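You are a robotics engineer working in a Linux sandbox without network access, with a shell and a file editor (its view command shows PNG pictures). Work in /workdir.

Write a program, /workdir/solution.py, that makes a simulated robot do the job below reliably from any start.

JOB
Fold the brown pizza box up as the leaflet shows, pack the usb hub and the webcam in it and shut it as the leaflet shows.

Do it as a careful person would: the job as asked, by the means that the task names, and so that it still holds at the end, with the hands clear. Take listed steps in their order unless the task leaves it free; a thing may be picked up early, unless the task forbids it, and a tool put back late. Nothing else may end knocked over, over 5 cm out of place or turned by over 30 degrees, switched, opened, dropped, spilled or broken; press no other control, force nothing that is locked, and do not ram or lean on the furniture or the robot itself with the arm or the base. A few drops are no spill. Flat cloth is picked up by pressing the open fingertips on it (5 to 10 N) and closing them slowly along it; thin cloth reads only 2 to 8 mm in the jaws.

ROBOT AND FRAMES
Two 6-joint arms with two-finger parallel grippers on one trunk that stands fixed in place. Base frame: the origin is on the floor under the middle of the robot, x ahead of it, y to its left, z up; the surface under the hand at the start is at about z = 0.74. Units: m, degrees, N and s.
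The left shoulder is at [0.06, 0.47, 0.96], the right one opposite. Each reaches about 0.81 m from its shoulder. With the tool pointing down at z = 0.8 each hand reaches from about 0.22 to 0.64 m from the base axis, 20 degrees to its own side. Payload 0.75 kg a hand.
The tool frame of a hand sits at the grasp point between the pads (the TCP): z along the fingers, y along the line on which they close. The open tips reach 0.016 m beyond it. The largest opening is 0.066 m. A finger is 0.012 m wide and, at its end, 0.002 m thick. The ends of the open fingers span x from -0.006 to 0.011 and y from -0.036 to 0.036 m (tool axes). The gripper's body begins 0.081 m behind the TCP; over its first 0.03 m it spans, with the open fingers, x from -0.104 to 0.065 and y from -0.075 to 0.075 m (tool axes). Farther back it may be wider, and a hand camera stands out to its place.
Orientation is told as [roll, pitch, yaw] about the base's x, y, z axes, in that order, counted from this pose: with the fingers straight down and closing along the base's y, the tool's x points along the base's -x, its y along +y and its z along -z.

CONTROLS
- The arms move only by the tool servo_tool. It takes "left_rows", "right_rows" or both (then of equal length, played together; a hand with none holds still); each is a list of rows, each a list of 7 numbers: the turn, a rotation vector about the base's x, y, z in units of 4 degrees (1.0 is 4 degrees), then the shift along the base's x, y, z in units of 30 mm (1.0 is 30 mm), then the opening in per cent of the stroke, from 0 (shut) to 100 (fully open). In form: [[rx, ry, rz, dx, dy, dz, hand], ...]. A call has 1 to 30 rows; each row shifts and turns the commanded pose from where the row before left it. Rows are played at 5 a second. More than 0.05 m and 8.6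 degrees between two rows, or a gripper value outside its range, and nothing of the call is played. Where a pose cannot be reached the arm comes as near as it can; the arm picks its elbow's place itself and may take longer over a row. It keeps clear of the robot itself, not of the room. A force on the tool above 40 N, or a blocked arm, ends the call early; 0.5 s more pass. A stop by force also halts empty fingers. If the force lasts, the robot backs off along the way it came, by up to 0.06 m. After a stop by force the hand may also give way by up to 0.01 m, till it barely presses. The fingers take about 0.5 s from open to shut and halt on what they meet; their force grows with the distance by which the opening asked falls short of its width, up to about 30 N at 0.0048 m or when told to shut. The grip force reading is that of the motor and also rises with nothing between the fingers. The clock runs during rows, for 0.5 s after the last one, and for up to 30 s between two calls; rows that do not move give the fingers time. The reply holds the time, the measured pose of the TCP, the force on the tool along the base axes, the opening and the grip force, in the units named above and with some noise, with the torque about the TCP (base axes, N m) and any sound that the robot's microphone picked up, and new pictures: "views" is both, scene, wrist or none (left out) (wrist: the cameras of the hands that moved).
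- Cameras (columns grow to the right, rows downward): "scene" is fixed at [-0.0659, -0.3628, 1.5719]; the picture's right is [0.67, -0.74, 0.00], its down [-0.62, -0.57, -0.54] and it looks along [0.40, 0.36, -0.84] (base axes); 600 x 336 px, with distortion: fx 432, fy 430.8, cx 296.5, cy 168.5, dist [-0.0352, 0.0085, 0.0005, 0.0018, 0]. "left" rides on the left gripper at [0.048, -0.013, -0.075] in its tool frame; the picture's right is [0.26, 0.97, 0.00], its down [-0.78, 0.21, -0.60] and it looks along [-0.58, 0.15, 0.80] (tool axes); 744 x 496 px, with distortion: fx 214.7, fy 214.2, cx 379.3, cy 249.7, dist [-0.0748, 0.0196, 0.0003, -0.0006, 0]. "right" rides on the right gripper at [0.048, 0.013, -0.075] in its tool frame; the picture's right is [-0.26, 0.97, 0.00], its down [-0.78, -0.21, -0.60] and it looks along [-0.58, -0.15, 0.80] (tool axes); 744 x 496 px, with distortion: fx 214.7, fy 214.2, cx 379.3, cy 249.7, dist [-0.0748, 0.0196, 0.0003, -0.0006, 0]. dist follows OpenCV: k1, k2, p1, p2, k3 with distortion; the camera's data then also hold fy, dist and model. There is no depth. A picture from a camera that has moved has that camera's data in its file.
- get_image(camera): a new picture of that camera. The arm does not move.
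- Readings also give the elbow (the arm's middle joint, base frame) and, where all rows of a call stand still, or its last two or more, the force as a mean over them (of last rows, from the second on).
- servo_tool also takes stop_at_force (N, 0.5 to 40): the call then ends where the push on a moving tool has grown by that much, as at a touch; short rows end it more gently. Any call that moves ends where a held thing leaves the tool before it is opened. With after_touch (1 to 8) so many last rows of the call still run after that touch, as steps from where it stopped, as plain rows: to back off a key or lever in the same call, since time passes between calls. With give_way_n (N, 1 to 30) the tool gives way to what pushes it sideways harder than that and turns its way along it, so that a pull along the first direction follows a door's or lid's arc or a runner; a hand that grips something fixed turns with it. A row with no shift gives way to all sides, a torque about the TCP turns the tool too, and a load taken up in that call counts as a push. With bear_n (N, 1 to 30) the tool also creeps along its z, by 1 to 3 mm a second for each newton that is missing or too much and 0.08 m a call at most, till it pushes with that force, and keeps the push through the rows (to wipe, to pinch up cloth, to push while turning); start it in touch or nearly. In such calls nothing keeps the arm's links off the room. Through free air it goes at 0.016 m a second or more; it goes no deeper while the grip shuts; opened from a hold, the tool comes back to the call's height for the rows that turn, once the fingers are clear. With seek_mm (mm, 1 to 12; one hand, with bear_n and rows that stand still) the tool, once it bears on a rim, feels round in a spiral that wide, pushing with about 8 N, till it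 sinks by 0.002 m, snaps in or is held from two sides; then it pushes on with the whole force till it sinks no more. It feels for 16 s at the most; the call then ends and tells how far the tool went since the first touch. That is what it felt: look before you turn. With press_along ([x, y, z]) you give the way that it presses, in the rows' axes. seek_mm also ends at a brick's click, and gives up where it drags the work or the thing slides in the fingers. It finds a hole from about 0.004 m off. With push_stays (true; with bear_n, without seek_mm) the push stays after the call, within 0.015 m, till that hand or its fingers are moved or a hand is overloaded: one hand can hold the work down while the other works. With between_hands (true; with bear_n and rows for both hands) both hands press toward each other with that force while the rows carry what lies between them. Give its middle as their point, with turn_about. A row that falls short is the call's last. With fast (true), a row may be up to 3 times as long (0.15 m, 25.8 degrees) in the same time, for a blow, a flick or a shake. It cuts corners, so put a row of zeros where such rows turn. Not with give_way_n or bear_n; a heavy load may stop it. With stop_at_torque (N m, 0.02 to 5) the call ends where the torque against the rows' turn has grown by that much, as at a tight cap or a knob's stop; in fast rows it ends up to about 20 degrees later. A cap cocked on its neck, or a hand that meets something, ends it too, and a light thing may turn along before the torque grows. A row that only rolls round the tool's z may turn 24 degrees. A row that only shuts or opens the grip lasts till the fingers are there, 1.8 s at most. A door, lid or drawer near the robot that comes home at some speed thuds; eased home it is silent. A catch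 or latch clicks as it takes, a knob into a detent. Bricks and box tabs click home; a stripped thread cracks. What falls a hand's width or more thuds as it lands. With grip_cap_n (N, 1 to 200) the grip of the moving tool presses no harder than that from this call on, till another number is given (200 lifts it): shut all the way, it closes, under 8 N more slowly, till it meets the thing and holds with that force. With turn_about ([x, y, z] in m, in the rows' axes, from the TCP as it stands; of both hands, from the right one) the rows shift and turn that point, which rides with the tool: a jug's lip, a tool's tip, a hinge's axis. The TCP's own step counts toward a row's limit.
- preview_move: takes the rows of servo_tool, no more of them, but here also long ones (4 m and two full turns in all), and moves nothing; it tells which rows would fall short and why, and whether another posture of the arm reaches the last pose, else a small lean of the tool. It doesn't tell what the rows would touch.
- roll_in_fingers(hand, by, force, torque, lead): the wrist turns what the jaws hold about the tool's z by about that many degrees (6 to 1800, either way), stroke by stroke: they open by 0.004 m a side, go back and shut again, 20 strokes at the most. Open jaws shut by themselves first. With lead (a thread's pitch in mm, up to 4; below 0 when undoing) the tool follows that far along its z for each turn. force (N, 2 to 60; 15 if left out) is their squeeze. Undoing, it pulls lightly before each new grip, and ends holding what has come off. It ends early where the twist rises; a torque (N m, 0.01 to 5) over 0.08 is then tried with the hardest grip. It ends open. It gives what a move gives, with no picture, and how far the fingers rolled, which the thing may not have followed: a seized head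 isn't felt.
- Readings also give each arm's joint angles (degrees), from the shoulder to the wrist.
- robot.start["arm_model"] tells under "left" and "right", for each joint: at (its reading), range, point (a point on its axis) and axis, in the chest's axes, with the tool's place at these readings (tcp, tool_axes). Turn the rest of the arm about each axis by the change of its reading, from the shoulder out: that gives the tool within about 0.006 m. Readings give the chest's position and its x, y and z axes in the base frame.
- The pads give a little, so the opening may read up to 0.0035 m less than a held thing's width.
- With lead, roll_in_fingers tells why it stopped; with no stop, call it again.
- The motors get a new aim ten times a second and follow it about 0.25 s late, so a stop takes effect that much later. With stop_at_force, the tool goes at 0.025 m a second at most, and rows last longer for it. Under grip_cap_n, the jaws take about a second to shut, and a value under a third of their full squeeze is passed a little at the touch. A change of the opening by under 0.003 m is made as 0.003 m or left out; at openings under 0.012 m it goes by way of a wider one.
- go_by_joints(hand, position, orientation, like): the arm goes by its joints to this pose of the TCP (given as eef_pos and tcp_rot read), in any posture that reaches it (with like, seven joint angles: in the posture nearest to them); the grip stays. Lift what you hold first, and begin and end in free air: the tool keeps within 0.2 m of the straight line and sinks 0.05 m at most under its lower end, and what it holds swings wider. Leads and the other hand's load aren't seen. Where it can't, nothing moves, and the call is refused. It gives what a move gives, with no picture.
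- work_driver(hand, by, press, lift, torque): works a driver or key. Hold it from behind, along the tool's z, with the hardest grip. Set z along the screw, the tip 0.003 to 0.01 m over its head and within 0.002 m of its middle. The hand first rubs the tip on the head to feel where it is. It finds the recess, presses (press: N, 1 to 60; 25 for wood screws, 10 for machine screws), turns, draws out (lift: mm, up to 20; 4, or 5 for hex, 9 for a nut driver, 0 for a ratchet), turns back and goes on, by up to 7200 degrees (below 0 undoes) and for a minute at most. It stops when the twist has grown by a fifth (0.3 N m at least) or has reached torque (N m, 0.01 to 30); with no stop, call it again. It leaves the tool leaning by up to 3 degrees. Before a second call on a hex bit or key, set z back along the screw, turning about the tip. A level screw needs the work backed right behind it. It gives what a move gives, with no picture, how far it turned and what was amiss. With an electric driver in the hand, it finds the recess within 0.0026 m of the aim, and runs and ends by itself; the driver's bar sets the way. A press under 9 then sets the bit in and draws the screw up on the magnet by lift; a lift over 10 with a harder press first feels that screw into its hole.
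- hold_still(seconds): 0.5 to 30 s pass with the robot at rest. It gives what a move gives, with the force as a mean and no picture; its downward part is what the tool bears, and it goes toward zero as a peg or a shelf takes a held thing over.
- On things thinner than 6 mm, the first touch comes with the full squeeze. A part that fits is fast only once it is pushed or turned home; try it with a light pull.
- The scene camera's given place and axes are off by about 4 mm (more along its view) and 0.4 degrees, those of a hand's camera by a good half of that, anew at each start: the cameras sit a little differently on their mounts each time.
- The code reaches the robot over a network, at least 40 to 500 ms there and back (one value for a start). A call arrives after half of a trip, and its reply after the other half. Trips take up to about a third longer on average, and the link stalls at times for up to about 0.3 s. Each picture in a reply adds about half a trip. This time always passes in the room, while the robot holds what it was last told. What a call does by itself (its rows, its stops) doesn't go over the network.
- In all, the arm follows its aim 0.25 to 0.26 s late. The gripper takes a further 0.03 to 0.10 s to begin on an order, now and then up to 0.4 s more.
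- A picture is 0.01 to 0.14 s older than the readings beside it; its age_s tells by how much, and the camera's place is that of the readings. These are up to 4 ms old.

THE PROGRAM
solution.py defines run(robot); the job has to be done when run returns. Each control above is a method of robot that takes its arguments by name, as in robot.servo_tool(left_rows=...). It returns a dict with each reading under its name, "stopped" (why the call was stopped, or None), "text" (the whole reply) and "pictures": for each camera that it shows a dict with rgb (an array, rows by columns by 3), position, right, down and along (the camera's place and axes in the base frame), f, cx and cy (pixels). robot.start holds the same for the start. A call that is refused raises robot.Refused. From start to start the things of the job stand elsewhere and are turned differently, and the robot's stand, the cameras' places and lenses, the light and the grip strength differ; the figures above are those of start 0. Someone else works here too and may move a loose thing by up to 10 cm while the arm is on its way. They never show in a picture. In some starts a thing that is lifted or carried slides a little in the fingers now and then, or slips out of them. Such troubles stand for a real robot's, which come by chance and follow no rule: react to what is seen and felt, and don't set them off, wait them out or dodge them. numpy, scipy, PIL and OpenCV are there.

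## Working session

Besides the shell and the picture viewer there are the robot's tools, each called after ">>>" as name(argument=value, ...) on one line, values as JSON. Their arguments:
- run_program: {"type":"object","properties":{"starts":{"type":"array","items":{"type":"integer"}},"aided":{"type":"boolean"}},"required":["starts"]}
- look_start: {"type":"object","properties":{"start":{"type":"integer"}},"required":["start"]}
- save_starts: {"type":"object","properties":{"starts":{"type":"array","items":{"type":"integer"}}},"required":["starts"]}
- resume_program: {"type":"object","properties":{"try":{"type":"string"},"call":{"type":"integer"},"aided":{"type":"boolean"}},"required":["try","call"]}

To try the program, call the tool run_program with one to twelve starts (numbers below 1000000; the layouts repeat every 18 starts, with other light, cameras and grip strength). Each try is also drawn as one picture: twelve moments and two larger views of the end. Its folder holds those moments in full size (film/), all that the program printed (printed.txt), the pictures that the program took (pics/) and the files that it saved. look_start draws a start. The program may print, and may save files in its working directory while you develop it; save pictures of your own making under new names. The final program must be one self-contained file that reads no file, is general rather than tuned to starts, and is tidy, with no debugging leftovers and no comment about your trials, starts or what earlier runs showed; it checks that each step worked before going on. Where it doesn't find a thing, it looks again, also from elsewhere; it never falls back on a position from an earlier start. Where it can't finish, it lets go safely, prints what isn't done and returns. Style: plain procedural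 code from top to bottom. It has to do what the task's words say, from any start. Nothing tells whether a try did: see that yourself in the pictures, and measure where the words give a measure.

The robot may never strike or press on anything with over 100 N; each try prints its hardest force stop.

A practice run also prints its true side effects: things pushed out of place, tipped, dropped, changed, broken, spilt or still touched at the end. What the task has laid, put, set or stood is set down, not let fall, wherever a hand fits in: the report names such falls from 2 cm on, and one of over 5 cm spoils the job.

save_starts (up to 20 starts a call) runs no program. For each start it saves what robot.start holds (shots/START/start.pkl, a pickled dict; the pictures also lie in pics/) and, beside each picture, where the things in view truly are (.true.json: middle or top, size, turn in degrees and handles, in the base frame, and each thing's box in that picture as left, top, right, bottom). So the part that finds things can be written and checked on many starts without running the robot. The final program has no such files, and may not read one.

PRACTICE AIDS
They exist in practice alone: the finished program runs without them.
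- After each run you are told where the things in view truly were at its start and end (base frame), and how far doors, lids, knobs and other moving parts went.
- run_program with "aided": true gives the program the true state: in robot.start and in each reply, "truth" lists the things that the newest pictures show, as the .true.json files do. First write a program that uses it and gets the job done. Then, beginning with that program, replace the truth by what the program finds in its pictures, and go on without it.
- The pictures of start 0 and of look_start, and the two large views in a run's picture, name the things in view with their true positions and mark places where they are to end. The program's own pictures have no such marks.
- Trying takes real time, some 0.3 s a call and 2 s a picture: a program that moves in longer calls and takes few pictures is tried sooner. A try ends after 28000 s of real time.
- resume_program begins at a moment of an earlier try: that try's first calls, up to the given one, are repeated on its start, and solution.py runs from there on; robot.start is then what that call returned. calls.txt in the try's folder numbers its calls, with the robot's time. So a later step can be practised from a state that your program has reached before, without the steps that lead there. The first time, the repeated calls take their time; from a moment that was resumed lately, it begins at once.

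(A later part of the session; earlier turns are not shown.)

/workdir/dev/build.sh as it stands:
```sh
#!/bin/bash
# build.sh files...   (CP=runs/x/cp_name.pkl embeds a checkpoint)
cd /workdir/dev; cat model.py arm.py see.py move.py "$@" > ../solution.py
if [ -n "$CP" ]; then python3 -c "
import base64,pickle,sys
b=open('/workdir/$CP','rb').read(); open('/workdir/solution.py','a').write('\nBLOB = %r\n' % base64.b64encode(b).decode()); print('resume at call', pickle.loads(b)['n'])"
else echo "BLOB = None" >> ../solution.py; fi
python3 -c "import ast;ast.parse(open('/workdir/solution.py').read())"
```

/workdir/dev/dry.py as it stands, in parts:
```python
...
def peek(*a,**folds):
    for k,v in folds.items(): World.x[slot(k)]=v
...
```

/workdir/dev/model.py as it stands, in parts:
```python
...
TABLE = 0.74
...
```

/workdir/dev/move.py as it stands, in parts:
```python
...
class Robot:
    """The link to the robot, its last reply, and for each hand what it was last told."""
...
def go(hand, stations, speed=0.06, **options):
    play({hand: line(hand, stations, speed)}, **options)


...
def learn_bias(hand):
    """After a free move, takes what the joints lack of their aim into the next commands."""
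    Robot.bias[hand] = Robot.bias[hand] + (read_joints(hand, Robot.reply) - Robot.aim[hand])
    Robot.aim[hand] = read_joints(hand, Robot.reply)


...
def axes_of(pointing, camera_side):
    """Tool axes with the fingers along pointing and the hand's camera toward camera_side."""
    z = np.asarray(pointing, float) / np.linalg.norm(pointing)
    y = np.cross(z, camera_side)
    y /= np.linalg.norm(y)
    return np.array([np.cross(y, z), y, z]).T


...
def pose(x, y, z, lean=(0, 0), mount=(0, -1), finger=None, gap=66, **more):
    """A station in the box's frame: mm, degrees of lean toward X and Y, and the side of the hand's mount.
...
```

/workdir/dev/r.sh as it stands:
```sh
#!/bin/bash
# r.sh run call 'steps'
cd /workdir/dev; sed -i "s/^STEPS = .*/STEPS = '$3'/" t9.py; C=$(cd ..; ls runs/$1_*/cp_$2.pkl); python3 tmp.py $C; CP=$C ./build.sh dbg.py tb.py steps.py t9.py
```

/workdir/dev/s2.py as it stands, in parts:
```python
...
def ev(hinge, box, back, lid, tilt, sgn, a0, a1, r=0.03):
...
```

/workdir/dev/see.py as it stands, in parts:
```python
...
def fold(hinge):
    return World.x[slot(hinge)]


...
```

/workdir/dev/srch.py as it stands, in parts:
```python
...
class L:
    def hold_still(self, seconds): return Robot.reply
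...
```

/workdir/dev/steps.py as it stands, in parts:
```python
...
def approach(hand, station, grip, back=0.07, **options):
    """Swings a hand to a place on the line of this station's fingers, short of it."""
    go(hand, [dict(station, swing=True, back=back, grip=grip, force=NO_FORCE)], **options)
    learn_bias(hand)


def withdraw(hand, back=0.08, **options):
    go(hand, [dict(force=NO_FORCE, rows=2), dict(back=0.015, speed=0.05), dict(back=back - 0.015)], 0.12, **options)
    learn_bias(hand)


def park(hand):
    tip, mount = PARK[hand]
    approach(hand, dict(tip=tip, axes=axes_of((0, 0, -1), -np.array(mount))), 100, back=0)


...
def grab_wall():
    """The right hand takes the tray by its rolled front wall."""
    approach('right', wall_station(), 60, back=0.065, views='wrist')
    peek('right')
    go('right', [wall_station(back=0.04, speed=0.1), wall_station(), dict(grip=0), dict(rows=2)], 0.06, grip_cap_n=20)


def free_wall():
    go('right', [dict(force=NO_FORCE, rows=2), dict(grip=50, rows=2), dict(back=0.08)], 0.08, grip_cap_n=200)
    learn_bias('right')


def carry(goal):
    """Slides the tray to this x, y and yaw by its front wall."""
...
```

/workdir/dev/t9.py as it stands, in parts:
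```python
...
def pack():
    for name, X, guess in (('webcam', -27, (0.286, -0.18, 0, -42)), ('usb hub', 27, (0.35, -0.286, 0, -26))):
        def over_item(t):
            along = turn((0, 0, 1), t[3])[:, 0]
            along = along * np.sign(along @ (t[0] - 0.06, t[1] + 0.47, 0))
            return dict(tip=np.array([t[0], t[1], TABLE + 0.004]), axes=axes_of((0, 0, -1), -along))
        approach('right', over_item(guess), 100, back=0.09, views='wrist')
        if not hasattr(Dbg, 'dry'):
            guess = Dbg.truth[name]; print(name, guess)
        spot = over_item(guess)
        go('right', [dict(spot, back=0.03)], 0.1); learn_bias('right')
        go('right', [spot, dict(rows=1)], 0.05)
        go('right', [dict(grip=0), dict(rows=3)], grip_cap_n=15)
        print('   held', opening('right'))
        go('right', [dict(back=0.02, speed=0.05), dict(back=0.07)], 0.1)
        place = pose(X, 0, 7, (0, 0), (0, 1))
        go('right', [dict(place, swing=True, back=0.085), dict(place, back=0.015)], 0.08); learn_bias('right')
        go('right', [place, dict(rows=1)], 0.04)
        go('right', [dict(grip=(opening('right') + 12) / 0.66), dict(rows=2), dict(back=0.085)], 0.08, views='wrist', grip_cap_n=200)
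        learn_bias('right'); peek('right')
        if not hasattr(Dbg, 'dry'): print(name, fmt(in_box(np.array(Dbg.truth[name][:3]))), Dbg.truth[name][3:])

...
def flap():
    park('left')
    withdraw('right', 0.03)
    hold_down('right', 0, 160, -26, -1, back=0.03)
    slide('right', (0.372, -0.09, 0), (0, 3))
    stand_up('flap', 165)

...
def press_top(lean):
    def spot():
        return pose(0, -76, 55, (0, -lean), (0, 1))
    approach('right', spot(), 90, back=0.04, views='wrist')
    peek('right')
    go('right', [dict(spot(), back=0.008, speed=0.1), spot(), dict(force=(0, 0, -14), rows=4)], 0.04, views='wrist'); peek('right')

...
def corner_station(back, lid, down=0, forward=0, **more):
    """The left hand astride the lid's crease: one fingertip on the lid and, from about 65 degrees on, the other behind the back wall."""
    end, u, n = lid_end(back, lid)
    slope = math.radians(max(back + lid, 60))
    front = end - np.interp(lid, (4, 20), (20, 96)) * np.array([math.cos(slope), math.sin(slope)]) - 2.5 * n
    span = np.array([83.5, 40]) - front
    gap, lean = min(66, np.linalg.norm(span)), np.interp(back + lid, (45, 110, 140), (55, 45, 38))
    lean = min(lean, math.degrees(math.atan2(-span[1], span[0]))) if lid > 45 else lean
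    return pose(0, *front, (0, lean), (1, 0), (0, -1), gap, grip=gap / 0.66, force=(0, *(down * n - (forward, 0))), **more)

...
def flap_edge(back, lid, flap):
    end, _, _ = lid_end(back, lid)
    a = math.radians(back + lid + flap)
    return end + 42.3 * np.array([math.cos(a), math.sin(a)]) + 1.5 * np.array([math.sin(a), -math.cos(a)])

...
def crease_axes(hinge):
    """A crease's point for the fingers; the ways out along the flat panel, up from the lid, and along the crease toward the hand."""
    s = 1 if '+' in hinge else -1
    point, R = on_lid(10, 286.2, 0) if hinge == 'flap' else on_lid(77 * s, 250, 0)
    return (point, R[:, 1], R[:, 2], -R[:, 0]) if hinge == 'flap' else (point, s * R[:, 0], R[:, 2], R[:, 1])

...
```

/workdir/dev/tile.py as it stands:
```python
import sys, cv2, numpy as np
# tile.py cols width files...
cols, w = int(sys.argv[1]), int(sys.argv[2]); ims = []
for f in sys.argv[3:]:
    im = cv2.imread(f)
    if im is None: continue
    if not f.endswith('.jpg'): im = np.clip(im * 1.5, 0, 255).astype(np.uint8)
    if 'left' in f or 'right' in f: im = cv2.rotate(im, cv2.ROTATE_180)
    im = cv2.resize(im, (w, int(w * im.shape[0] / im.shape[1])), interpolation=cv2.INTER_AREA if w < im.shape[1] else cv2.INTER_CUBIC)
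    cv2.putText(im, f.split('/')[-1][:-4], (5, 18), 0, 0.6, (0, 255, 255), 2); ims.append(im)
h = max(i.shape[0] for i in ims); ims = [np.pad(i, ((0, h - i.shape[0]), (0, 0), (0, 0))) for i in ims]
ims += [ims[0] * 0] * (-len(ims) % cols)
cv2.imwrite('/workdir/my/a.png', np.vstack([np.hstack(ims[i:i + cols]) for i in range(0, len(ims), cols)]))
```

```bash
cd /workdir/dev; cat > s3.py <<'EOF'
from s2 import *
for back,lid in((40,0),(43,10),(45,18)):
  for tilt in (12,22):
    for h,boxes in (('wing+',((0.34,-0.07,0),(0.34,0.0,0),(0.36,0.0,0),(0.36,-0.07,15))),('wing-',((0.36,-0.07,0),(0.36,0.0,0),(0.40,-0.09,0),(0.36,-0.07,15),(0.38,-0.07,-12)))):
      for box in boxes:
        for sgn in (1,-1):
          r=ev(h,box,back,lid,tilt,sgn,0,120)
          if r: print(back+lid,tilt,h,box,sgn,r)
EOF
python3 s3.py
```

```text
40 12 wing+ (0.34, -0.07, 0) 1 leaf 18 plat 139 box 13 fing 2 hands 233 bend 35 lim 33 step 20 minx 158
40 12 wing+ (0.34, -0.07, 0) -1 leaf 64 plat 143 box 13 fing 1 hands 252 bend 35 lim 15 step 20 minx 161
40 12 wing+ (0.34, 0.0, 0) 1 leaf 18 plat 139 box 13 fing 2 hands 233 bend 40 lim 36 step 20 minx 149
40 12 wing+ (0.34, 0.0, 0) -1 leaf 64 plat 143 box 13 fing 1 hands 252 bend 40 lim 21 step 20 minx 154
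40 12 wing+ (0.36, 0.0, 0) 1 leaf 2 plat 159 box 13 fing 2 hands 233 bend 41 lim 33 step 20 minx 162
40 12 wing+ (0.36, 0.0, 0) -1 leaf 48 plat 163 box 13 fing 1 hands 252 bend 42 lim 19 step 20 minx 166
40 12 wing+ (0.36, -0.07, 15) 1 leaf 69 plat 95 box 13 fing 2 hands 233 bend 19 lim 45 step 20 minx 120
40 12 wing+ (0.36, -0.07, 15) -1 leaf 112 plat 95 box 13 fing 1 hands 252 bend 19 lim 21 step 21 minx 122
40 12 wing- (0.36, -0.07, 0) -1 leaf 210 plat 31 box 13 fing 1 hands 252 bend 20 lim 32 step 34 minx 82
40 12 wing- (0.36, 0.0, 0) -1 leaf 210 plat 31 box 13 fing 1 hands 252 bend 27 lim 23 step 29 minx 63
40 12 wing- (0.4, -0.09, 0) -1 leaf 178 plat 40 box 13 fing 1 hands 252 bend 21 lim 40 step 32 minx 105
40 12 wing- (0.38, -0.07, -12) -1 leaf 148 plat 74 box 13 fing 1 hands 252 bend 37 lim 45 step 25 minx 130
40 22 wing+ (0.34, -0.07, 0) 1 leaf -2 plat 130 box 14 fing 10 hands 204 bend 30 lim 26 step 17 minx 144
40 22 wing+ (0.34, -0.07, 0) -1 leaf 49 plat 134 box 14 fing 6 hands 234 bend 30 lim 10 step 17 minx 147
40 22 wing+ (0.34, 0.0, 0) 1 leaf -2 plat 130 box 14 fing 10 hands 204 bend 32 lim 29 step 19 minx 133
40 22 wing+ (0.34, 0.0, 0) -1 leaf 49 plat 134 box 14 fing 6 hands 234 bend 32 lim 16 step 20 minx 136
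40 22 wing+ (0.36, 0.0, 0) 1 leaf -18 plat 150 box 14 fing 10 hands 204 bend 34 lim 26 step 19 minx 146
40 22 wing+ (0.36, 0.0, 0) -1 leaf 33 plat 154 box 14 fing 6 hands 234 bend 34 lim 14 step 20 minx 149
40 22 wing+ (0.36, -0.07, 15) 1 leaf 45 plat 93 box 14 fing 10 hands 204 bend 19 lim 39 step 9 minx 112
40 22 wing+ (0.36, -0.07, 15) -1 leaf 95 plat 94 box 14 fing 6 hands 234 bend 19 lim 15 step 9 minx 113
40 22 wing- (0.36, 0.0, 0) -1 leaf 207 plat 21 box 14 fing 6 hands 234 bend 13 lim 18 step 67 minx 46
40 22 wing- (0.36, -0.07, 15) 1 leaf 258 plat 9 box 14 fing 10 hands 204 bend 19 lim 34 step 30 minx 15
40 22 wing- (0.38, -0.07, -12) -1 leaf 149 plat 60 box 14 fing 6 hands 234 bend 23 lim 39 step 39 minx 108
53 12 wing+ (0.34, -0.07, 0) 1 leaf 40 plat 139 box 13 fing 2 hands 179 bend 42 lim 34 step 15 minx 152
53 12 wing+ (0.34, 0.0, 0) 1 leaf 40 plat 139 box 13 fing 2 hands 179 bend 41 lim 39 step 16 minx 139
53 12 wing+ (0.34, 0.0, 0) -1 leaf 85 plat 143 box 13 fing 1 hands 205 bend 42 lim 1 step 16 minx 141
53 12 wing+ (0.36, 0.0, 0) 1 leaf 23 plat 159 box 13 fing 2 hands 179 bend 43 lim 36 step 16 minx 152
53 12 wing+ (0.36, -0.07, 15) 1 leaf 84 plat 112 box 13 fing 2 hands 179 bend 33 lim 46 step 11 minx 124
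53 12 wing- (0.36, 0.0, 0) -1 leaf 228 plat 53 box 13 fing 1 hands 205 bend 17 lim 32 step 37 minx 46
53 12 wing- (0.4, -0.09, 0) -1 leaf 196 plat 73 box 13 fing 1 hands 205 bend 15 lim 32 step 36 minx 92
53 12 wing- (0.36, -0.07, 15) 1 leaf 273 plat 33 box 13 fing 1 hands 179 bend 14 lim 46 step 21 minx 38
53 12 wing- (0.36, -0.07, 15) -1 leaf 276 plat 33 box 13 fing 1 hands 205 bend 13 lim 5 step 21 minx 52
53 12 wing- (0.38, -0.07, -12) -1 leaf 174 plat 76 box 13 fing 1 hands 205 bend 30 lim 47 step 27 minx 107
53 22 wing+ (0.34, -0.07, 0) 1 leaf 17 plat 133 box 14 fing 10 hands 150 bend 44 lim 27 step 11 minx 145
53 22 wing+ (0.34, 0.0, 0) 1 leaf 17 plat 133 box 14 fing 10 hands 150 bend 41 lim 32 step 12 minx 131
53 22 wing+ (0.36, 0.0, 0) 1 leaf 1 plat 150 box 14 fing 10 hands 150 bend 42 lim 29 step 13 minx 143
53 22 wing+ (0.36, -0.07, 15) 1 leaf 59 plat 113 box 14 fing 10 hands 150 bend 41 lim 40 step 8 minx 124
53 22 wing- (0.36, -0.07, 15) 1 leaf 265 plat 32 box 14 fing 10 hands 150 bend 28 lim 47 step 20 minx 24
53 22 wing- (0.36, -0.07, 15) -1 leaf 268 plat 32 box 14 fing 6 hands 187 bend 27 lim 2 step 20 minx 45
53 22 wing- (0.38, -0.07, -12) -1 leaf 172 plat 64 box 14 fing 6 hands 187 bend 16 lim 39 step 52 minx 89
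63 12 wing+ (0.34, -0.07, 0) 1 leaf 53 plat 141 box 13 fing 2 hands 136 bend 54 lim 31 step 13 minx 157
63 12 wing+ (0.34, 0.0, 0) 1 leaf 53 plat 141 box 13 fing 2 hands 136 bend 50 lim 38 step 14 minx 143
63 12 wing+ (0.36, 0.0, 0) 1 leaf 37 plat 159 box 13 fing 2 hands 136 bend 52 lim 35 step 14 minx 155
63 12 wing+ (0.36, -0.07, 15) 1 leaf 92 plat 128 box 13 fing 2 hands 136 bend 49 lim 42 step 11 minx 137
63 12 wing- (0.36, -0.07, 0) 1 leaf 236 plat 60 box 13 fing 1 hands 136 bend 22 lim 51 step 19 minx 67
63 12 wing- (0.36, -0.07, 0) -1 leaf 238 plat 61 box 13 fing 1 hands 168 bend 23 lim 15 step 20 minx 70
63 12 wing- (0.36, 0.0, 0) 1 leaf 236 plat 60 box 13 fing 1 hands 136 bend 21 lim 38 step 24 minx 46
63 12 wing- (0.36, 0.0, 0) -1 leaf 238 plat 61 box 13 fing 1 hands 168 bend 22 lim 24 step 24 minx 48
63 12 wing- (0.4, -0.09, 0) 1 leaf 204 plat 80 box 13 fing 1 hands 136 bend 25 lim 44 step 20 minx 88
63 12 wing- (0.4, -0.09, 0) -1 leaf 206 plat 83 box 13 fing 1 hands 168 bend 26 lim 16 step 20 minx 91
63 12 wing- (0.36, -0.07, 15) 1 leaf 275 plat 45 box 13 fing 1 hands 136 bend 28 lim 54 step 9 minx 47
63 12 wing- (0.38, -0.07, -12) 1 leaf 189 plat 96 box 13 fing 1 hands 136 bend 30 lim 10 step 25 minx 96
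63 12 wing- (0.38, -0.07, -12) -1 leaf 190 plat 98 box 13 fing 1 hands 168 bend 31 lim 32 step 24 minx 100
63 22 wing+ (0.34, -0.07, 0) 1 leaf 30 plat 134 box 14 fing 10 hands 107 bend 59 lim 21 step 11 minx 152
63 22 wing+ (0.34, 0.0, 0) 1 leaf 30 plat 134 box 14 fing 10 hands 107 bend 53 lim 31 step 11 minx 138
63 22 wing+ (0.36, 0.0, 0) 1 leaf 13 plat 152 box 14 fing 10 hands 107 bend 54 lim 26 step 11 minx 150
63 22 wing+ (0.36, -0.07, 15) 1 leaf 66 plat 133 box 14 fing 10 hands 107 bend 59 lim 34 step 9 minx 139
63 22 wing- (0.36, -0.07, 0) 1 leaf 229 plat 57 box 14 fing 10 hands 107 bend 19 lim 45 step 9 minx 59
63 22 wing- (0.36, -0.07, 0) -1 leaf 232 plat 58 box 14 fing 6 hands 150 bend 19 lim 11 step 9 minx 60
63 22 wing- (0.36, 0.0, 0) 1 leaf 229 plat 57 box 14 fing 10 hands 107 bend 15 lim 37 step 10 minx 41
63 22 wing- (0.36, 0.0, 0) -1 leaf 232 plat 58 box 14 fing 6 hands 150 bend 15 lim 18 step 12 minx 41
63 22 wing- (0.4, -0.09, 0) 1 leaf 196 plat 73 box 14 fing 10 hands 107 bend 19 lim 37 step 11 minx 77
63 22 wing- (0.4, -0.09, 0) -1 leaf 199 plat 76 box 14 fing 6 hands 150 bend 19 lim 12 step 12 minx 79
63 22 wing- (0.36, -0.07, 15) 1 leaf 258 plat 45 box 14 fing 10 hands 107 bend 36 lim 48 step 10 minx 32
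63 22 wing- (0.38, -0.07, -12) 1 leaf 184 plat 87 box 14 fing 10 hands 107 bend 16 lim 24 step 34 minx 82
63 22 wing- (0.38, -0.07, -12) -1 leaf 186 plat 85 box 14 fing 6 hands 150 bend 17 lim 27 step 33 minx 84
```

```bash
cd /workdir/dev; cat > s3.py <<'EOF'
from s2 import *
for back,lid in((46,28),):
  for tilt in (15,22):
    for h,boxes in (('wing+',((0.36,-0.07,0),(0.37,-0.03,0),(0.37,0.02,0),(0.38,-0.03,8))),('wing-',((0.36,-0.07,0),(0.37,-0.03,0),(0.37,0.02,0),(0.38,-0.03,8)))):
      for box in boxes:
        for sgn in (1,):
          r=ev(h,box,back,lid,tilt,sgn,0,120)
          if r: print(back+lid,tilt,h,box,sgn,r)
EOF
python3 s3.py
```

```text
74 15 wing+ (0.37, -0.03, 0) 1 leaf 32 plat 166 box 13 fing 2 hands 80 bend 70 lim 18 step 13 minx 176
74 15 wing+ (0.37, 0.02, 0) 1 leaf 32 plat 166 box 13 fing 2 hands 80 bend 65 lim 27 step 13 minx 166
74 15 wing+ (0.38, -0.03, 8) 1 leaf 48 plat 158 box 13 fing 2 hands 80 bend 69 lim 25 step 12 minx 170
74 15 wing- (0.36, -0.07, 0) 1 leaf 239 plat 64 box 13 fing 3 hands 80 bend 39 lim 41 step 15 minx 71
74 15 wing- (0.37, -0.03, 0) 1 leaf 231 plat 69 box 13 fing 3 hands 80 bend 36 lim 46 step 16 minx 66
74 15 wing- (0.37, 0.02, 0) 1 leaf 231 plat 69 box 13 fing 3 hands 80 bend 34 lim 49 step 17 minx 52
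74 15 wing- (0.38, -0.03, 8) 1 leaf 236 plat 63 box 13 fing 3 hands 80 bend 40 lim 46 step 13 minx 65
74 22 wing+ (0.37, 0.02, 0) 1 leaf 15 plat 159 box 14 fing 10 hands 61 bend 68 lim 18 step 12 minx 164
74 22 wing+ (0.38, -0.03, 8) 1 leaf 30 plat 154 box 14 fing 10 hands 61 bend 74 lim 15 step 12 minx 170
74 22 wing- (0.36, -0.07, 0) 1 leaf 233 plat 63 box 14 fing 10 hands 61 bend 38 lim 35 step 12 minx 64
74 22 wing- (0.37, -0.03, 0) 1 leaf 225 plat 67 box 14 fing 10 hands 61 bend 34 lim 41 step 12 minx 60
74 22 wing- (0.37, 0.02, 0) 1 leaf 225 plat 67 box 14 fing 10 hands 61 bend 31 lim 47 step 14 minx 47
74 22 wing- (0.38, -0.03, 8) 1 leaf 222 plat 62 box 14 fing 10 hands 61 bend 40 lim 41 step 10 minx 60
```

```bash
cd /workdir/dev; cat >> t9.py <<'EOF'

def ramp_station(back, lid, away=0):
    """The left hand's outer pad behind the edge of the lid's flap."""
    curl = fold('flap')
    slack = (flap_edge(0, 0, curl)[1] - 2.5) / math.cos(math.radians(35))
    ramp = math.radians(max(55, back + lid + curl))
    tip = flap_edge(back, lid, curl) - np.interp(back, (15, 60), (slack, 22)) * np.array([math.cos(ramp), math.sin(ramp)])
    return pose(0, *(tip + (away - 2, 0)), (0, 30), (1, 0), (0, 1), 56, grip=56 / 0.66)

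def over():
    withdraw('right', 0.04)
    park('left')
    grab_wall()
    carry((0.365, 0.015, 0))
    free_wall()

def steep():
    press_top(40)
    back = fold('back')
    approach('left', ramp_station(back, 0, 15), 85, back=0.05, views='wrist'); peek('left')
    back = fold('back')
    path = [ramp_station(back, 0, 15)] + [ramp_station(b, np.interp(b, (back, 90), (0, 9))) for b in np.linspace(back, 90, 9)] + [ramp_station(90, a) for a in range(15, 64, 6)]
    go('left', path + [dict(rows=15)], 0.1, views='wrist'); peek('left', back=90, lid=63)
    go('left', [ramp_station(90 - 48 * t, 63 - 40 * t) for t in np.linspace(0.1, 1, 10)] + [dict(back=0.05)], 0.12, views='wrist'); learn_bias('left'); peek('left', back=46, lid=28)

def pinch_station(hinge, angle, **more):
    point, out, up, along = crease_axes(hinge)
    a, tilt = math.radians(angle), math.radians(20)
    panel = math.cos(a) * out + math.sin(a) * up
    return dict(tip=point + 0.03 * panel, axes=axes_of(-math.cos(tilt) * along - math.sin(tilt) * panel, -panel), **more)

def squeeze_station(hinge, angle, wider=0, short=0, **more):
    point, out, up, along = crease_axes(hinge)
    half, tilt = math.radians(90 - angle / 2), math.radians(22)
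    middle = math.sin(half) * up - math.cos(half) * out
    gap = min(66, 62 * math.sin(half) + 3 / math.cos(half) + wider)
    return dict(tip=point + (0.031 * math.cos(half) - 0.0045 - short) * middle, axes=axes_of(math.sin(tilt) * middle - math.cos(tilt) * along, -middle), grip=gap / 0.66, **more)

def pinch_over(hinge, most):
    """Pinches a panel of the raised lid and turns it about its crease."""
    approach('left', pinch_station(hinge, fold(hinge)), 70, back=0.055, views='wrist'); peek('left')
    rest = fold(hinge)
    go('left', [pinch_station(hinge, rest, back=0.035)], 0.08); learn_bias('left')
    arc = [pinch_station(hinge, a) for a in np.arange(rest + 6, most + 1, 6)]
    home = [pinch_station(hinge, a) for a in np.arange(most - 6, 0.6 * (most - 12), -6)]
    go('left', [pinch_station(hinge, rest), dict(grip=0, rows=1), dict(rows=1)], 0.06, views='wrist'); peek('left')
    go('left', arc[:10], 0.2, views='wrist'); peek('left')
    go('left', arc[10:] + [dict(rows=5)], 0.2, views='wrist'); peek('left', **{hinge: most})
    Robot.reply = Robot.link.hold_still(seconds=10)
    go('left', home + [dict(grip=40, rows=2), dict(back=0.085, speed=0.08)], 0.2, views='wrist')
    learn_bias('left'); peek('left', **{hinge: 0.647 * (most - 12)})

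def squeeze(hinge, most):
    rest = fold(hinge)
    approach('left', squeeze_station(hinge, rest, short=0.015), 100, back=0.085, views='wrist'); peek('left')
    go('left', [squeeze_station(hinge, rest, 12, 0.015)], 0.08); learn_bias('left')
    arc = [squeeze_station(hinge, a) for a in np.linspace(rest, most, 16)]
    home = [squeeze_station(hinge, a, 0.2 * (most - a)) for a in np.linspace(most, 85, 8)] + [squeeze_station(hinge, 85, 20, 0.015)]
    go('left', [squeeze_station(hinge, rest, 12, speed=0.05)] + arc[:7], 0.2, views='wrist'); peek('left')
    go('left', arc[7:] + [dict(rows=2)], 0.2, views='wrist'); peek('left', **{hinge: most})
    Robot.reply = Robot.link.hold_still(seconds=10)
    go('left', home + [dict(back=0.085, speed=0.08)], 0.2, views='wrist')
    learn_bias('left'); peek('left', **{hinge: 0.647 * (most - 12)})
EOF
./r.sh 049 back_ears 'pry_flap raise_lid over pack steep p1 s1 p2 s2'
```

```text
pry_flap hands 57 table 66 platform 50 leaflet 78 body-box 64 bend 30 elbow 119 limit 43 calls 7
raise_lid hands 51 table 59 platform 125 leaflet 68 body-box 79 bend 41 elbow 101 limit 44 calls 12
over     hands 278 table 101 platform 87 leaflet 84 body-box 52 bend 34 elbow 47 limit 12 calls 18
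   held 0.0
   held 0.0
pack     hands 224 table 89 platform 20 leaflet 90 body-box 41 bend 35 elbow 27 limit 3 [r(27 -0 7)(56 67 35 -2 79 -36)] calls 34
steep    hands 0 [at(-22 -89 224) l(-0 -91 156)] table 81 platform 116 leaflet 119 body-box 71 bend 31 elbow 34 limit 10 calls 40
p1       hands 66 table 205 platform 157 leaflet 24 body-box 14 bend 67 elbow 25 limit 13 calls 46
s1       hands 159 table 181 platform 190 leaflet 101 body-box 19 bend 69 elbow 29 limit 16 calls 51
p2       hands 66 table 205 platform 62 leaflet 129 body-box 14 bend 32 elbow 68 limit 33 calls 58
s2       hands 161 table 181 platform 70 leaflet 234 body-box 19 bend 18 elbow 95 limit 42 calls 63

resume at call 106
```

```bash
cd /workdir/dev; sed -i 's/front = end - np.interp(lid, (4, 20), (20, 96))/front = end - np.interp(back + lid, (94, 110), (20, 96))/' t9.py; cat >> t9.py <<'EOF'

def tip_lid(most):
    """Pushes the lid from behind till the back wall stands and the lid's crease is bent by this angle."""
    def start():
        return corner_station(fold('back') - 8, fold('lid'))
    approach('left', start(), 100, back=0.05, views='wrist'); peek('left')
    back, lid = fold('back'), fold('lid')
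    path = [corner_station(b, lid + 10 * (b - back) / (90 - back), 1) for b in np.arange(back, 90, 6)]
    go('left', [start()] + path + [corner_station(90, a, 1.5) for a in np.arange(most, lid + 8, -4)[::-1]] + [dict(rows=2)], 0.05, views='wrist'); peek('left', back=90, lid=most)

def steep():
    press_top(40)
    tip_lid(58)
    Robot.reply = Robot.link.hold_still(seconds=5)
    go('left', [corner_station(90 - 52 * t, 58 - 34 * t) for t in np.linspace(0.1, 1, 10)] + [dict(back=0.05)], 0.12, views='wrist'); learn_bias('left'); peek('left', back=46, lid=28)
EOF
./r.sh 049 back_ears 'pry_flap raise_lid over pack steep p1 s1 p2 s2'
```

```text
pry_flap hands 57 table 66 platform 50 leaflet 78 body-box 64 bend 30 elbow 119 limit 43 calls 7
raise_lid hands 51 table 59 platform 125 leaflet 68 body-box 79 bend 41 elbow 101 limit 44 calls 12
over     hands 278 table 101 platform 87 leaflet 84 body-box 52 bend 34 elbow 47 limit 12 calls 18
   held 0.0
   held 0.0
pack     hands 224 table 89 platform 20 leaflet 90 body-box 41 bend 35 elbow 27 limit 3 [r(27 -0 7)(56 67 35 -2 79 -36)] calls 34
steep    hands 112 table 58 platform 99 leaflet 79 body-box 1 [l(-0 155 153)flap] bend 31 elbow 34 limit 10 calls 40
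p1       hands 66 table 162 platform 148 leaflet 24 body-box 14 bend 63 elbow 25 limit 13 calls 46
s1       hands 159 table 181 platform 190 leaflet 101 body-box 19 bend 69 elbow 29 limit 16 calls 51
p2       hands 66 table 205 platform 62 leaflet 129 body-box 14 bend 32 elbow 68 limit 33 calls 58
s2       hands 161 table 181 platform 70 leaflet 234 body-box 19 bend 18 elbow 95 limit 42 calls 63

resume at call 106
```

>>> resume_program(try="049_start12", call=106, aided=true)

```text
start 12: the program ran to its end; ended at 489 s after 46 calls; force stops 0; side effects: kit front is still touched; kit roll is still touched; kit right dust is still touched; picture: runs/058_start12/film.png
truly, at the start (base frame, m): brown pizza box middle [0.358, 0.087, 0.741], turned -5.0 degrees; usb hub middle [0.35, -0.286, 0.748], turned -26.0 degrees; brown pizza box inside top [0.358, 0.088, 0.743], turned -5.0 degrees; webcam middle [0.286, -0.18, 0.749], turned -42.0 degrees; brown pizza box front wall middle [0.349, -0.02, 0.741], turned to -0.0 degrees (shut 90.0, open 0.0); brown pizza box left side middle [0.251, 0.096, 0.741], turned to -0.0 degrees (shut 90.0, open 0.0); brown pizza box wall top middle [0.346, -0.049, 0.741], turned to -0.0 degrees (shut 90.0, open 0.0); brown pizza box right side middle [0.465, 0.077, 0.741], turned to -0.0 degrees (shut 90.0, open 0.0); brown pizza box left front ear middle [0.242, -0.011, 0.741], turned to -0.0 degrees (shut 90.0, open 0.0); brown pizza box inner wall middle [0.344, -0.077, 0.741], turned to -0.0 degrees (shut 90.0, open 0.0); brown pizza box back wall middle [0.368, 0.194, 0.741], turned to -0.0 degrees (shut 90.0, open 0.0); brown pizza box right front ear middle [0.455, -0.03, 0.741], turned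 to -0.0 degrees (shut 90.0, open 0.0); brown pizza box left back ear middle [0.261, 0.202, 0.741], turned to 0.0 degrees (shut 90.0, open 0.0); brown pizza box right back ear middle [0.474, 0.184, 0.741], turned to 0.0 degrees (shut 90.0, open 0.0); hard disk middle [0.405, -0.398, 0.789], turned -90.0 degrees; leaflet middle [0.625, 0.015, 0.873], turned -89.0 degrees
truly, at the end (base frame, m): brown pizza box middle [0.369, 0.019, 0.743], turned 0.0 degrees; usb hub middle [0.396, 0.016, 0.753], turned 90.0 degrees; brown pizza box inside top [0.369, 0.02, 0.744], turned 0.0 degrees; webcam middle [0.341, 0.017, 0.754], turned -90.0 degrees; brown pizza box wall top middle [0.368, -0.06, 0.793], turned to 81.8 degrees (shut 90.0, open 0.0); brown pizza box front wall middle [0.368, -0.063, 0.767], turned to 90.1 degrees (shut 90.0, open 0.0); brown pizza box inner wall middle [0.368, -0.056, 0.768], turned to 97.3 degrees (shut 90.0, open 0.0); brown pizza box right lid wing middle [0.435, 0.135, 0.863], turned to 125.1 degrees (shut 90.0, open 0.0); brown pizza box lid flap middle [0.37, 0.167, 0.952], turned to 11.7 degrees (shut 90.0, open 0.0); brown pizza box lid middle [0.369, 0.151, 0.857], turned to 29.1 degrees (shut 90.0, open 0.0); brown pizza box left side middle [0.287, 0.019, 0.768], turned to 89.0 degrees (shut 90.0, open 0.0); brown pizza box right side middle [0.45, 0.018, 0.768], turned to 90.0 degrees (shut 90.0, open 0.0); brown pizza box right back ear middle [0.422, 0.098, 0.769], turned to 86.9 degrees (shut 90.0, open 0.0); brown pizza box left lid wing middle [0.273, 0.152, 0.86], turned to 0.1 degrees (shut 90.0, open 0.0); brown pizza box back wall middle [0.369, 0.117, 0.763], turned to 47.6 degrees (shut 90.0, open 0.0); brown pizza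 box left back ear middle [0.316, 0.098, 0.77], turned to 88.2 degrees (shut 90.0, open 0.0)
truly, parts that move: brown pizza box front wall turns from 90 (shut) to 0 (open) degrees: -0 at the start, -0 to 90.5 on the way, 90.1 at the end; brown pizza box left side turns from 90 (shut) to 0 (open) degrees: -0 at the start, -0 to 89.1 on the way, 89 at the end; brown pizza box wall top turns from 90 (shut) to 0 (open) degrees: -0 at the start, -0 to 82.2 on the way, 81.8 at the end; brown pizza box right side turns from 90 (shut) to 0 (open) degrees: -0 at the start, -0 to 90 on the way, 90 at the end; brown pizza box left front ear turns from 90 (shut) to 0 (open) degrees: -0 at the start, -0 to 90 on the way, 90 at the end; brown pizza box inner wall turns from 90 (shut) to 0 (open) degrees: -0 at the start, -0 to 98.3 on the way, 97.3 at the end; brown pizza box back wall turns from 90 (shut) to 0 (open) degrees: -0 at the start, -0.3 to 90.5 on the way, 47.6 at the end; brown pizza box right front ear turns from 90 (shut) to 0 (open) degrees: -0 at the start, -0 to 90 on the way, 89.9 at the end
  #107 look 52 l 81/237 box (345 98 -4) T  front 90 top 81 inner 98 side+ 90 bear+ 87 side- 89 bear- 88
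     landed 9.3 press 14 meet 51.6 opening 46.1
     after 44.7
  #113 look 53 l 55/184 box (344 99 -4) T  flap 10
== checkpoint pry_flap at call 113
  #115 look 54 l 84/483 box (345 99 -3) T  lid 11 flap 13 fear+ 90 fear- 90
  #116 look 55 l 152/475 box (346 99 -4) T  back 87
  #117 look 56 l 234/595 box (346 99 -4) T  back 36 lid -0
== checkpoint raise_lid at call 117
  #120 look 57 r 79/295 box (347 98 -4) T  
  #122 look 58 r 34/222 box (367 15 -1) T  
== checkpoint over at call 123
webcam (0.286, -0.18, 0.749, -42.0, 0)
   held 29.3
  #131 look 59 r 163/574 box (368 15 -1) T  back 34
webcam (-28.0 -0.0 12.0) (-91.0, 0)
usb hub (0.35, -0.286, 0.748, -26.0, 0)
   held 33.300000000000004
  #139 look 60 r 157/532 box (368 15 -1) T  
usb hub (27.0 -0.2 11.0) (89.0, 0)
== checkpoint pack at call 139
  #140 look 61 r 221/579 box (368 14 -1) T  
  #141 look 62 r 157/520 box (368 15 -1) T  
  #142 look 63 l 13/239 box (368 16 -1) T  
  #144 look 64 l 66/209 box (368 18 -0) T  back 90 lid 59 bear+ 90 bear- 90
  #146 look 65 l 58/219 box (367 17 -1) T  back 46 lid 32 bear+ 87 bear- 88
== checkpoint steep at call 146
  #147 look 66 l 159/369 box (368 17 -0) T  
  #149 look 67 l 133/360 box (368 17 -0) T  
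  #150 look 68 l 163/562 box (370 18 -0) T  wing+ 57
  #151 look 69 l 37/468 box (370 17 -0) T  lid 29 wing+ 124
TROUBLE the left hand cannot reach [0.464 0.121 0.983]
```

```bash
cd /workdir/dev; cat >> t9.py <<'EOF'

def unpinch(hinge='wing+', most=124):
    Robot.reply = Robot.link.hold_still(seconds=10)
    home = [pinch_station(hinge, a) for a in np.arange(most - 6, 0.6 * (most - 12), -6)]
    go('left', home + [dict(grip=40, rows=2), dict(back=0.04, speed=0.08)], 0.2, views='wrist')
    learn_bias('left'); peek('left', **{hinge: 0.647 * (most - 12)})

def squeeze(hinge, most):
    rest, out = fold(hinge), crease_axes(hinge)[1]
    go('left', [dict(shift=0.03 * out), squeeze_station(hinge, rest, 20, 0.035, back=0.015, shift=0.015 * out), squeeze_station(hinge, rest, 20, 0.025)], 0.15, views='wrist')
    learn_bias('left'); peek('left')
    arc = [squeeze_station(hinge, a) for a in np.linspace(rest, most, 16)]
    home = [squeeze_station(hinge, a, 0.2 * (most - a)) for a in np.linspace(most, 85, 8)] + [squeeze_station(hinge, 85, 20, 0.035, speed=0.08)]
    go('left', [squeeze_station(hinge, rest, 12, speed=0.05)] + arc[:7], 0.2, views='wrist'); peek('left')
    go('left', arc[7:] + [dict(rows=2)], 0.2, views='wrist'); peek('left', **{hinge: most})
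    Robot.reply = Robot.link.hold_still(seconds=10)
    go('left', home, 0.2, views='wrist')
    learn_bias('left'); peek('left', **{hinge: 0.647 * (most - 12)})
EOF
./r.sh 058 151 'unpinch s1'
```

```text
unpinch  hands 53 table 240 platform 164 leaflet 111 body-box 14 bend 73 elbow 28 limit 17 calls 1
TROUBLE the left hand cannot reach [0.493 0.126 0.94 ]
^^
  File "t9.py", line 379, in squeeze
    go('left', [dict(shift=0.03 * out), squeeze_station(hinge, rest, 20, 0.035, back=0.015, shift=0.015 * out), squeeze_station(hinge, rest, 20, 0.025)], 0.15, views='wrist')
    ~~^^^^^^^^^^^^^^^^^^^^^^^^^^^^^^^^^^^^^^^^^^^^^^^^^^^^^^^^^^^^^^^^^^^^^^^^^^^^^^^^^^^^^^^^^^^^^^^^^^^^^^^^^^^^^^^^^^^^^^^^^^^^^^^^^^^^^^^^^^^^^^^^^^^^^^^^^^^^^^^^^^^^^^^^
  File "move.py", line 137, in go
    play({hand: line(hand, stations, speed)}, **options)
  File "move.py", line 130, in line
    raise Trouble('the %s hand cannot reach %s' % (hand, np.round(to_tip, 3)))
lib.Trouble: the left hand cannot reach [0.493 0.126 0.94 ]


resume at call 151
```

```bash
cd /workdir/dev; python3 - <<'EOF'
s=open('t9.py').read()
s=s.replace("return dict(tip=np.array([t[0], t[1], TABLE + 0.004]), axes=axes_of((0, 0, -1), -along))","return dict(tip=np.array([t[0], t[1], TABLE + 0.004]), axes=axes_of(0.306 * along - (0, 0, 1), -along))")
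s=s.replace("place = pose(X, 0, 7, (0, 0), (0, 1))","place = pose(X, -5, 7, (0, -17), (0, 1))")
s=s.replace("go('right', [dict(back=0.02, speed=0.05), dict(back=0.07)], 0.1)","go('right', [dict(shift=(0, 0, 0.02), speed=0.05), dict(shift=(0, 0, 0.07))], 0.1)")
s=s.replace("go('right', [dict(place, swing=True, back=0.085), dict(place, back=0.015)], 0.08)","go('right', [dict(place, swing=True, shift=(0, 0, 0.075)), dict(place, shift=(0, 0, 0.015))], 0.08)")
s+='''
def free():
    withdraw('right', 0.04)
    park('left')

def p1(): pinch_over('wing+', 125)
def pinch_over(hinge, most):
    """Pinches a panel of the raised lid and turns it about its crease."""
    approach('left', pinch_station(hinge, fold(hinge)), 70, back=0.055, views='wrist'); peek('left')
    rest = fold(hinge)
    go('left', [pinch_station(hinge, rest, back=0.035)], 0.08); learn_bias('left')
    arc = [pinch_station(hinge, a) for a in np.arange(rest + 6, most + 1, 6)]
    go('left', [pinch_station(hinge, rest), dict(grip=0, rows=1), dict(rows=1)], 0.06, views='wrist'); peek('left')
    go('left', arc + [dict(rows=5)], 0.2, views='wrist'); peek('left', **{hinge: most})
    unpinch(hinge, most)
def p2(): go('left', [dict(back=0.12)], 0.1); pinch_over('wing-', 125)
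'''
open('t9.py','w').write(s)
EOF
./r.sh 058 117 'free pack steep p1 s1 p2 s2'
```

```text
free     hands 295 table 101 platform 87 leaflet 139 body-box 91 bend 34 elbow 86 limit 31 calls 2
   held 0.0
   held 0.0
pack     hands 188 table 67 platform 46 leaflet 105 body-box 20 bend 28 elbow 31 limit 3 [r(27 -5 7)(59 67 35 7 63 -32)] calls 18
steep    hands 112 table 44 platform 86 leaflet 66 body-box 5 [l(-0 163 150)flap] bend 25 elbow 54 limit 20 calls 24
p1       hands 66 table 162 platform 149 leaflet 30 body-box 13 bend 59 elbow 57 limit 25 calls 29
s1       hands 151 table 178 platform 187 leaflet 85 body-box 20 bend 73 elbow 59 limit 15 calls 33
p2       hands 66 table 195 platform 59 leaflet 97 body-box 9 [l(-59 126 158)flap] bend 29 elbow 72 limit 29 calls 39
s2       hands 151 table 178 platform 59 leaflet 241 body-box 19 bend 22 elbow 119 limit 27 calls 43

resume at call 117
```

>>> resume_program(try="058_start12", call=117, aided=true)

```text
start 12: the program ran to its end; ended at 502 s after 38 calls; force stops 0; side effects: kit front is still touched; picture: runs/059_start12/film.png
truly, at the start (base frame, m): brown pizza box middle [0.358, 0.087, 0.741], turned -5.0 degrees; usb hub middle [0.35, -0.286, 0.748], turned -26.0 degrees; brown pizza box inside top [0.358, 0.088, 0.743], turned -5.0 degrees; webcam middle [0.286, -0.18, 0.749], turned -42.0 degrees; brown pizza box front wall middle [0.349, -0.02, 0.741], turned to -0.0 degrees (shut 90.0, open 0.0); brown pizza box left side middle [0.251, 0.096, 0.741], turned to -0.0 degrees (shut 90.0, open 0.0); brown pizza box wall top middle [0.346, -0.049, 0.741], turned to -0.0 degrees (shut 90.0, open 0.0); brown pizza box right side middle [0.465, 0.077, 0.741], turned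 to -0.0 degrees (shut 90.0, open 0.0); brown pizza box left front ear middle [0.242, -0.011, 0.741], turned to -0.0 degrees (shut 90.0, open 0.0); brown pizza box inner wall middle [0.344, -0.077, 0.741], turned to -0.0 degrees (shut 90.0, open 0.0); brown pizza box back wall middle [0.368, 0.194, 0.741], turned to -0.0 degrees (shut 90.0, open 0.0); brown pizza box right front ear middle [0.455, -0.03, 0.741], turned to -0.0 degrees (shut 90.0, open 0.0); brown pizza box left back ear middle [0.261, 0.202, 0.741], turned to 0.0 degrees (shut 90.0, open 0.0); brown pizza box right back ear middle [0.474, 0.184, 0.741], turned to 0.0 degrees (shut 90.0, open 0.0); hard disk middle [0.405, -0.398, 0.789], turned -90.0 degrees; leaflet middle [0.625, 0.015, 0.873], turned -89.0 degrees
truly, at the end (base frame, m): brown pizza box middle [0.332, 0.11, 0.741], turned 7.0 degrees; usb hub middle [0.36, 0.108, 0.751], turned 97.0 degrees; brown pizza box inside top [0.332, 0.111, 0.743], turned 7.0 degrees; webcam middle [0.304, 0.1, 0.752], turned -83.0 degrees; brown pizza box wall top middle [0.342, 0.032, 0.793], turned to 81.8 degrees (shut 90.0, open 0.0); brown pizza box front wall middle [0.343, 0.029, 0.767], turned to 89.5 degrees (shut 90.0, open 0.0); brown pizza box inner wall middle [0.342, 0.036, 0.768], turned to 97.3 degrees (shut 90.0, open 0.0); brown pizza box left lid wing middle [0.213, 0.285, 0.808], turned to 0.1 degrees (shut 90.0, open 0.0); brown pizza box lid flap middle [0.301, 0.36, 0.877], turned to 11.4 degrees (shut 90.0, open 0.0); brown pizza box left side middle [0.251, 0.1, 0.767], turned to 89.0 degrees (shut 90.0, open 0.0); brown pizza box right side middle [0.413, 0.12, 0.767], turned to 90.0 degrees (shut 90.0, open 0.0); brown pizza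 box lid middle [0.309, 0.294, 0.805], turned to 33.3 degrees (shut 90.0, open 0.0); brown pizza box left back ear middle [0.27, 0.182, 0.767], turned to 88.1 degrees (shut 90.0, open 0.0); brown pizza box right back ear middle [0.375, 0.196, 0.767], turned to 86.7 degrees (shut 90.0, open 0.0); brown pizza box back wall middle [0.319, 0.216, 0.747], turned to 11.4 degrees (shut 90.0, open 0.0); brown pizza box right lid wing middle [0.393, 0.294, 0.821], turned to 74.4 degrees (shut 90.0, open 0.0)
truly, parts that move: brown pizza box front wall turns from 90 (shut) to 0 (open) degrees: -0 at the start, -0 to 90.5 on the way, 89.5 at the end; brown pizza box left side turns from 90 (shut) to 0 (open) degrees: -0 at the start, -0 to 89.1 on the way, 89 at the end; brown pizza box wall top turns from 90 (shut) to 0 (open) degrees: -0 at the start, -0 to 81.8 on the way, 81.8 at the end; brown pizza box right side turns from 90 (shut) to 0 (open) degrees: -0 at the start, -0 to 90 on the way, 90 at the end; brown pizza box left front ear turns from 90 (shut) to 0 (open) degrees: -0 at the start, -0 to 90 on the way, 90 at the end; brown pizza box inner wall turns from 90 (shut) to 0 (open) degrees: -0 at the start, -0 to 97.8 on the way, 97.3 at the end; brown pizza box back wall turns from 90 (shut) to 0 (open) degrees: -0 at the start, -0.3 to 90.5 on the way, 11.4 at the end; brown pizza box right front ear turns from 90 (shut) to 0 (open) degrees: -0 at the start, -0 to 90 on the way, 90 at the end
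== checkpoint free at call 119
webcam (0.286, -0.18, 0.749, -42.0, 0)
   held 29.3
  #127 look 57 r 188/611 box (348 98 -4) T  front 90 top 82 inner 98 back 35 flap 12 side+ 90 bear+ 87 side- 89 fear- 90 bear- 88
webcam (-29.3 -6.4 12.0) (-94.0, 0)
usb hub (0.35, -0.286, 0.748, -26.0, 0)
   held 33.099999999999994
  #135 look 58 r 186/573 box (348 98 -4) T  
usb hub (27.7 -4.4 11.0) (86.0, 0)
== checkpoint pack at call 135
  #136 look 59 r 206/578 box (348 97 -4) T  
  #137 look 60 r 157/524 box (348 98 -4) T  
  #138 look 61 l 13/233 box (348 98 -4) T  
  #140 look 62 l 68/205 box (347 101 -3) T  back 90 lid 60 bear+ 90 bear- 90
  #142 look 63 l 57/221 box (347 100 -4) T  back 46 lid 32 bear+ 87 bear- 88
== checkpoint steep at call 142
  #143 look 64 l 165/371 box (348 101 -3) T  
  #145 look 65 l 120/367 box (347 100 -3) T  fear+ 90
  #146 look 66 l 36/468 box (348 101 -3) T  lid 29 wing+ 126
  #148 look 67 l 130/590 box (347 102 -3) T  lid 31 wing+ 74
== checkpoint p1 at call 148
  #149 look 68 l 172/521 box (341 105 2) T  back 10 lid 64
  #150 look 69 l 118/503 box (335 107 6) T  back -0 lid 71 wing+ 85
  #151 look 70 l 144/562 box (335 106 6) T  wing+ 104
  #153 look 71 l 112/502 box (333 106 7) T  lid 51 wing+ 96
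== checkpoint s1 at call 153
TROUBLE a move was cut short: stopped in row 12 (left hand): the arm was blocked (upper arm on something outside); the commanded pose is now the measured one
```

```bash
cd /workdir/runs/059_start12; tail -8 calls.txt | cut -c1-200; python3 ../../dev/tile.py 2 800 v067_left.jpg v068_left.jpg v069_left.jpg v070_left.jpg; ls film | head -20
```

```text
148 473.1 s servo_tool
149 476.6 s servo_tool
150 480.2 s servo_tool
151 483.3 s servo_tool
152 494.1 s hold_still
153 497.1 s servo_tool
154 499.2 s servo_tool
155 502.3 s servo_tool
00_326s.png
01_348s.png
02_348s.png
03_367s.png
04_387s.png
05_412s.png
06_412s.png
07_437s.png
08_469s.png
09_497s.png
10_497s.png
11_502s.png
```

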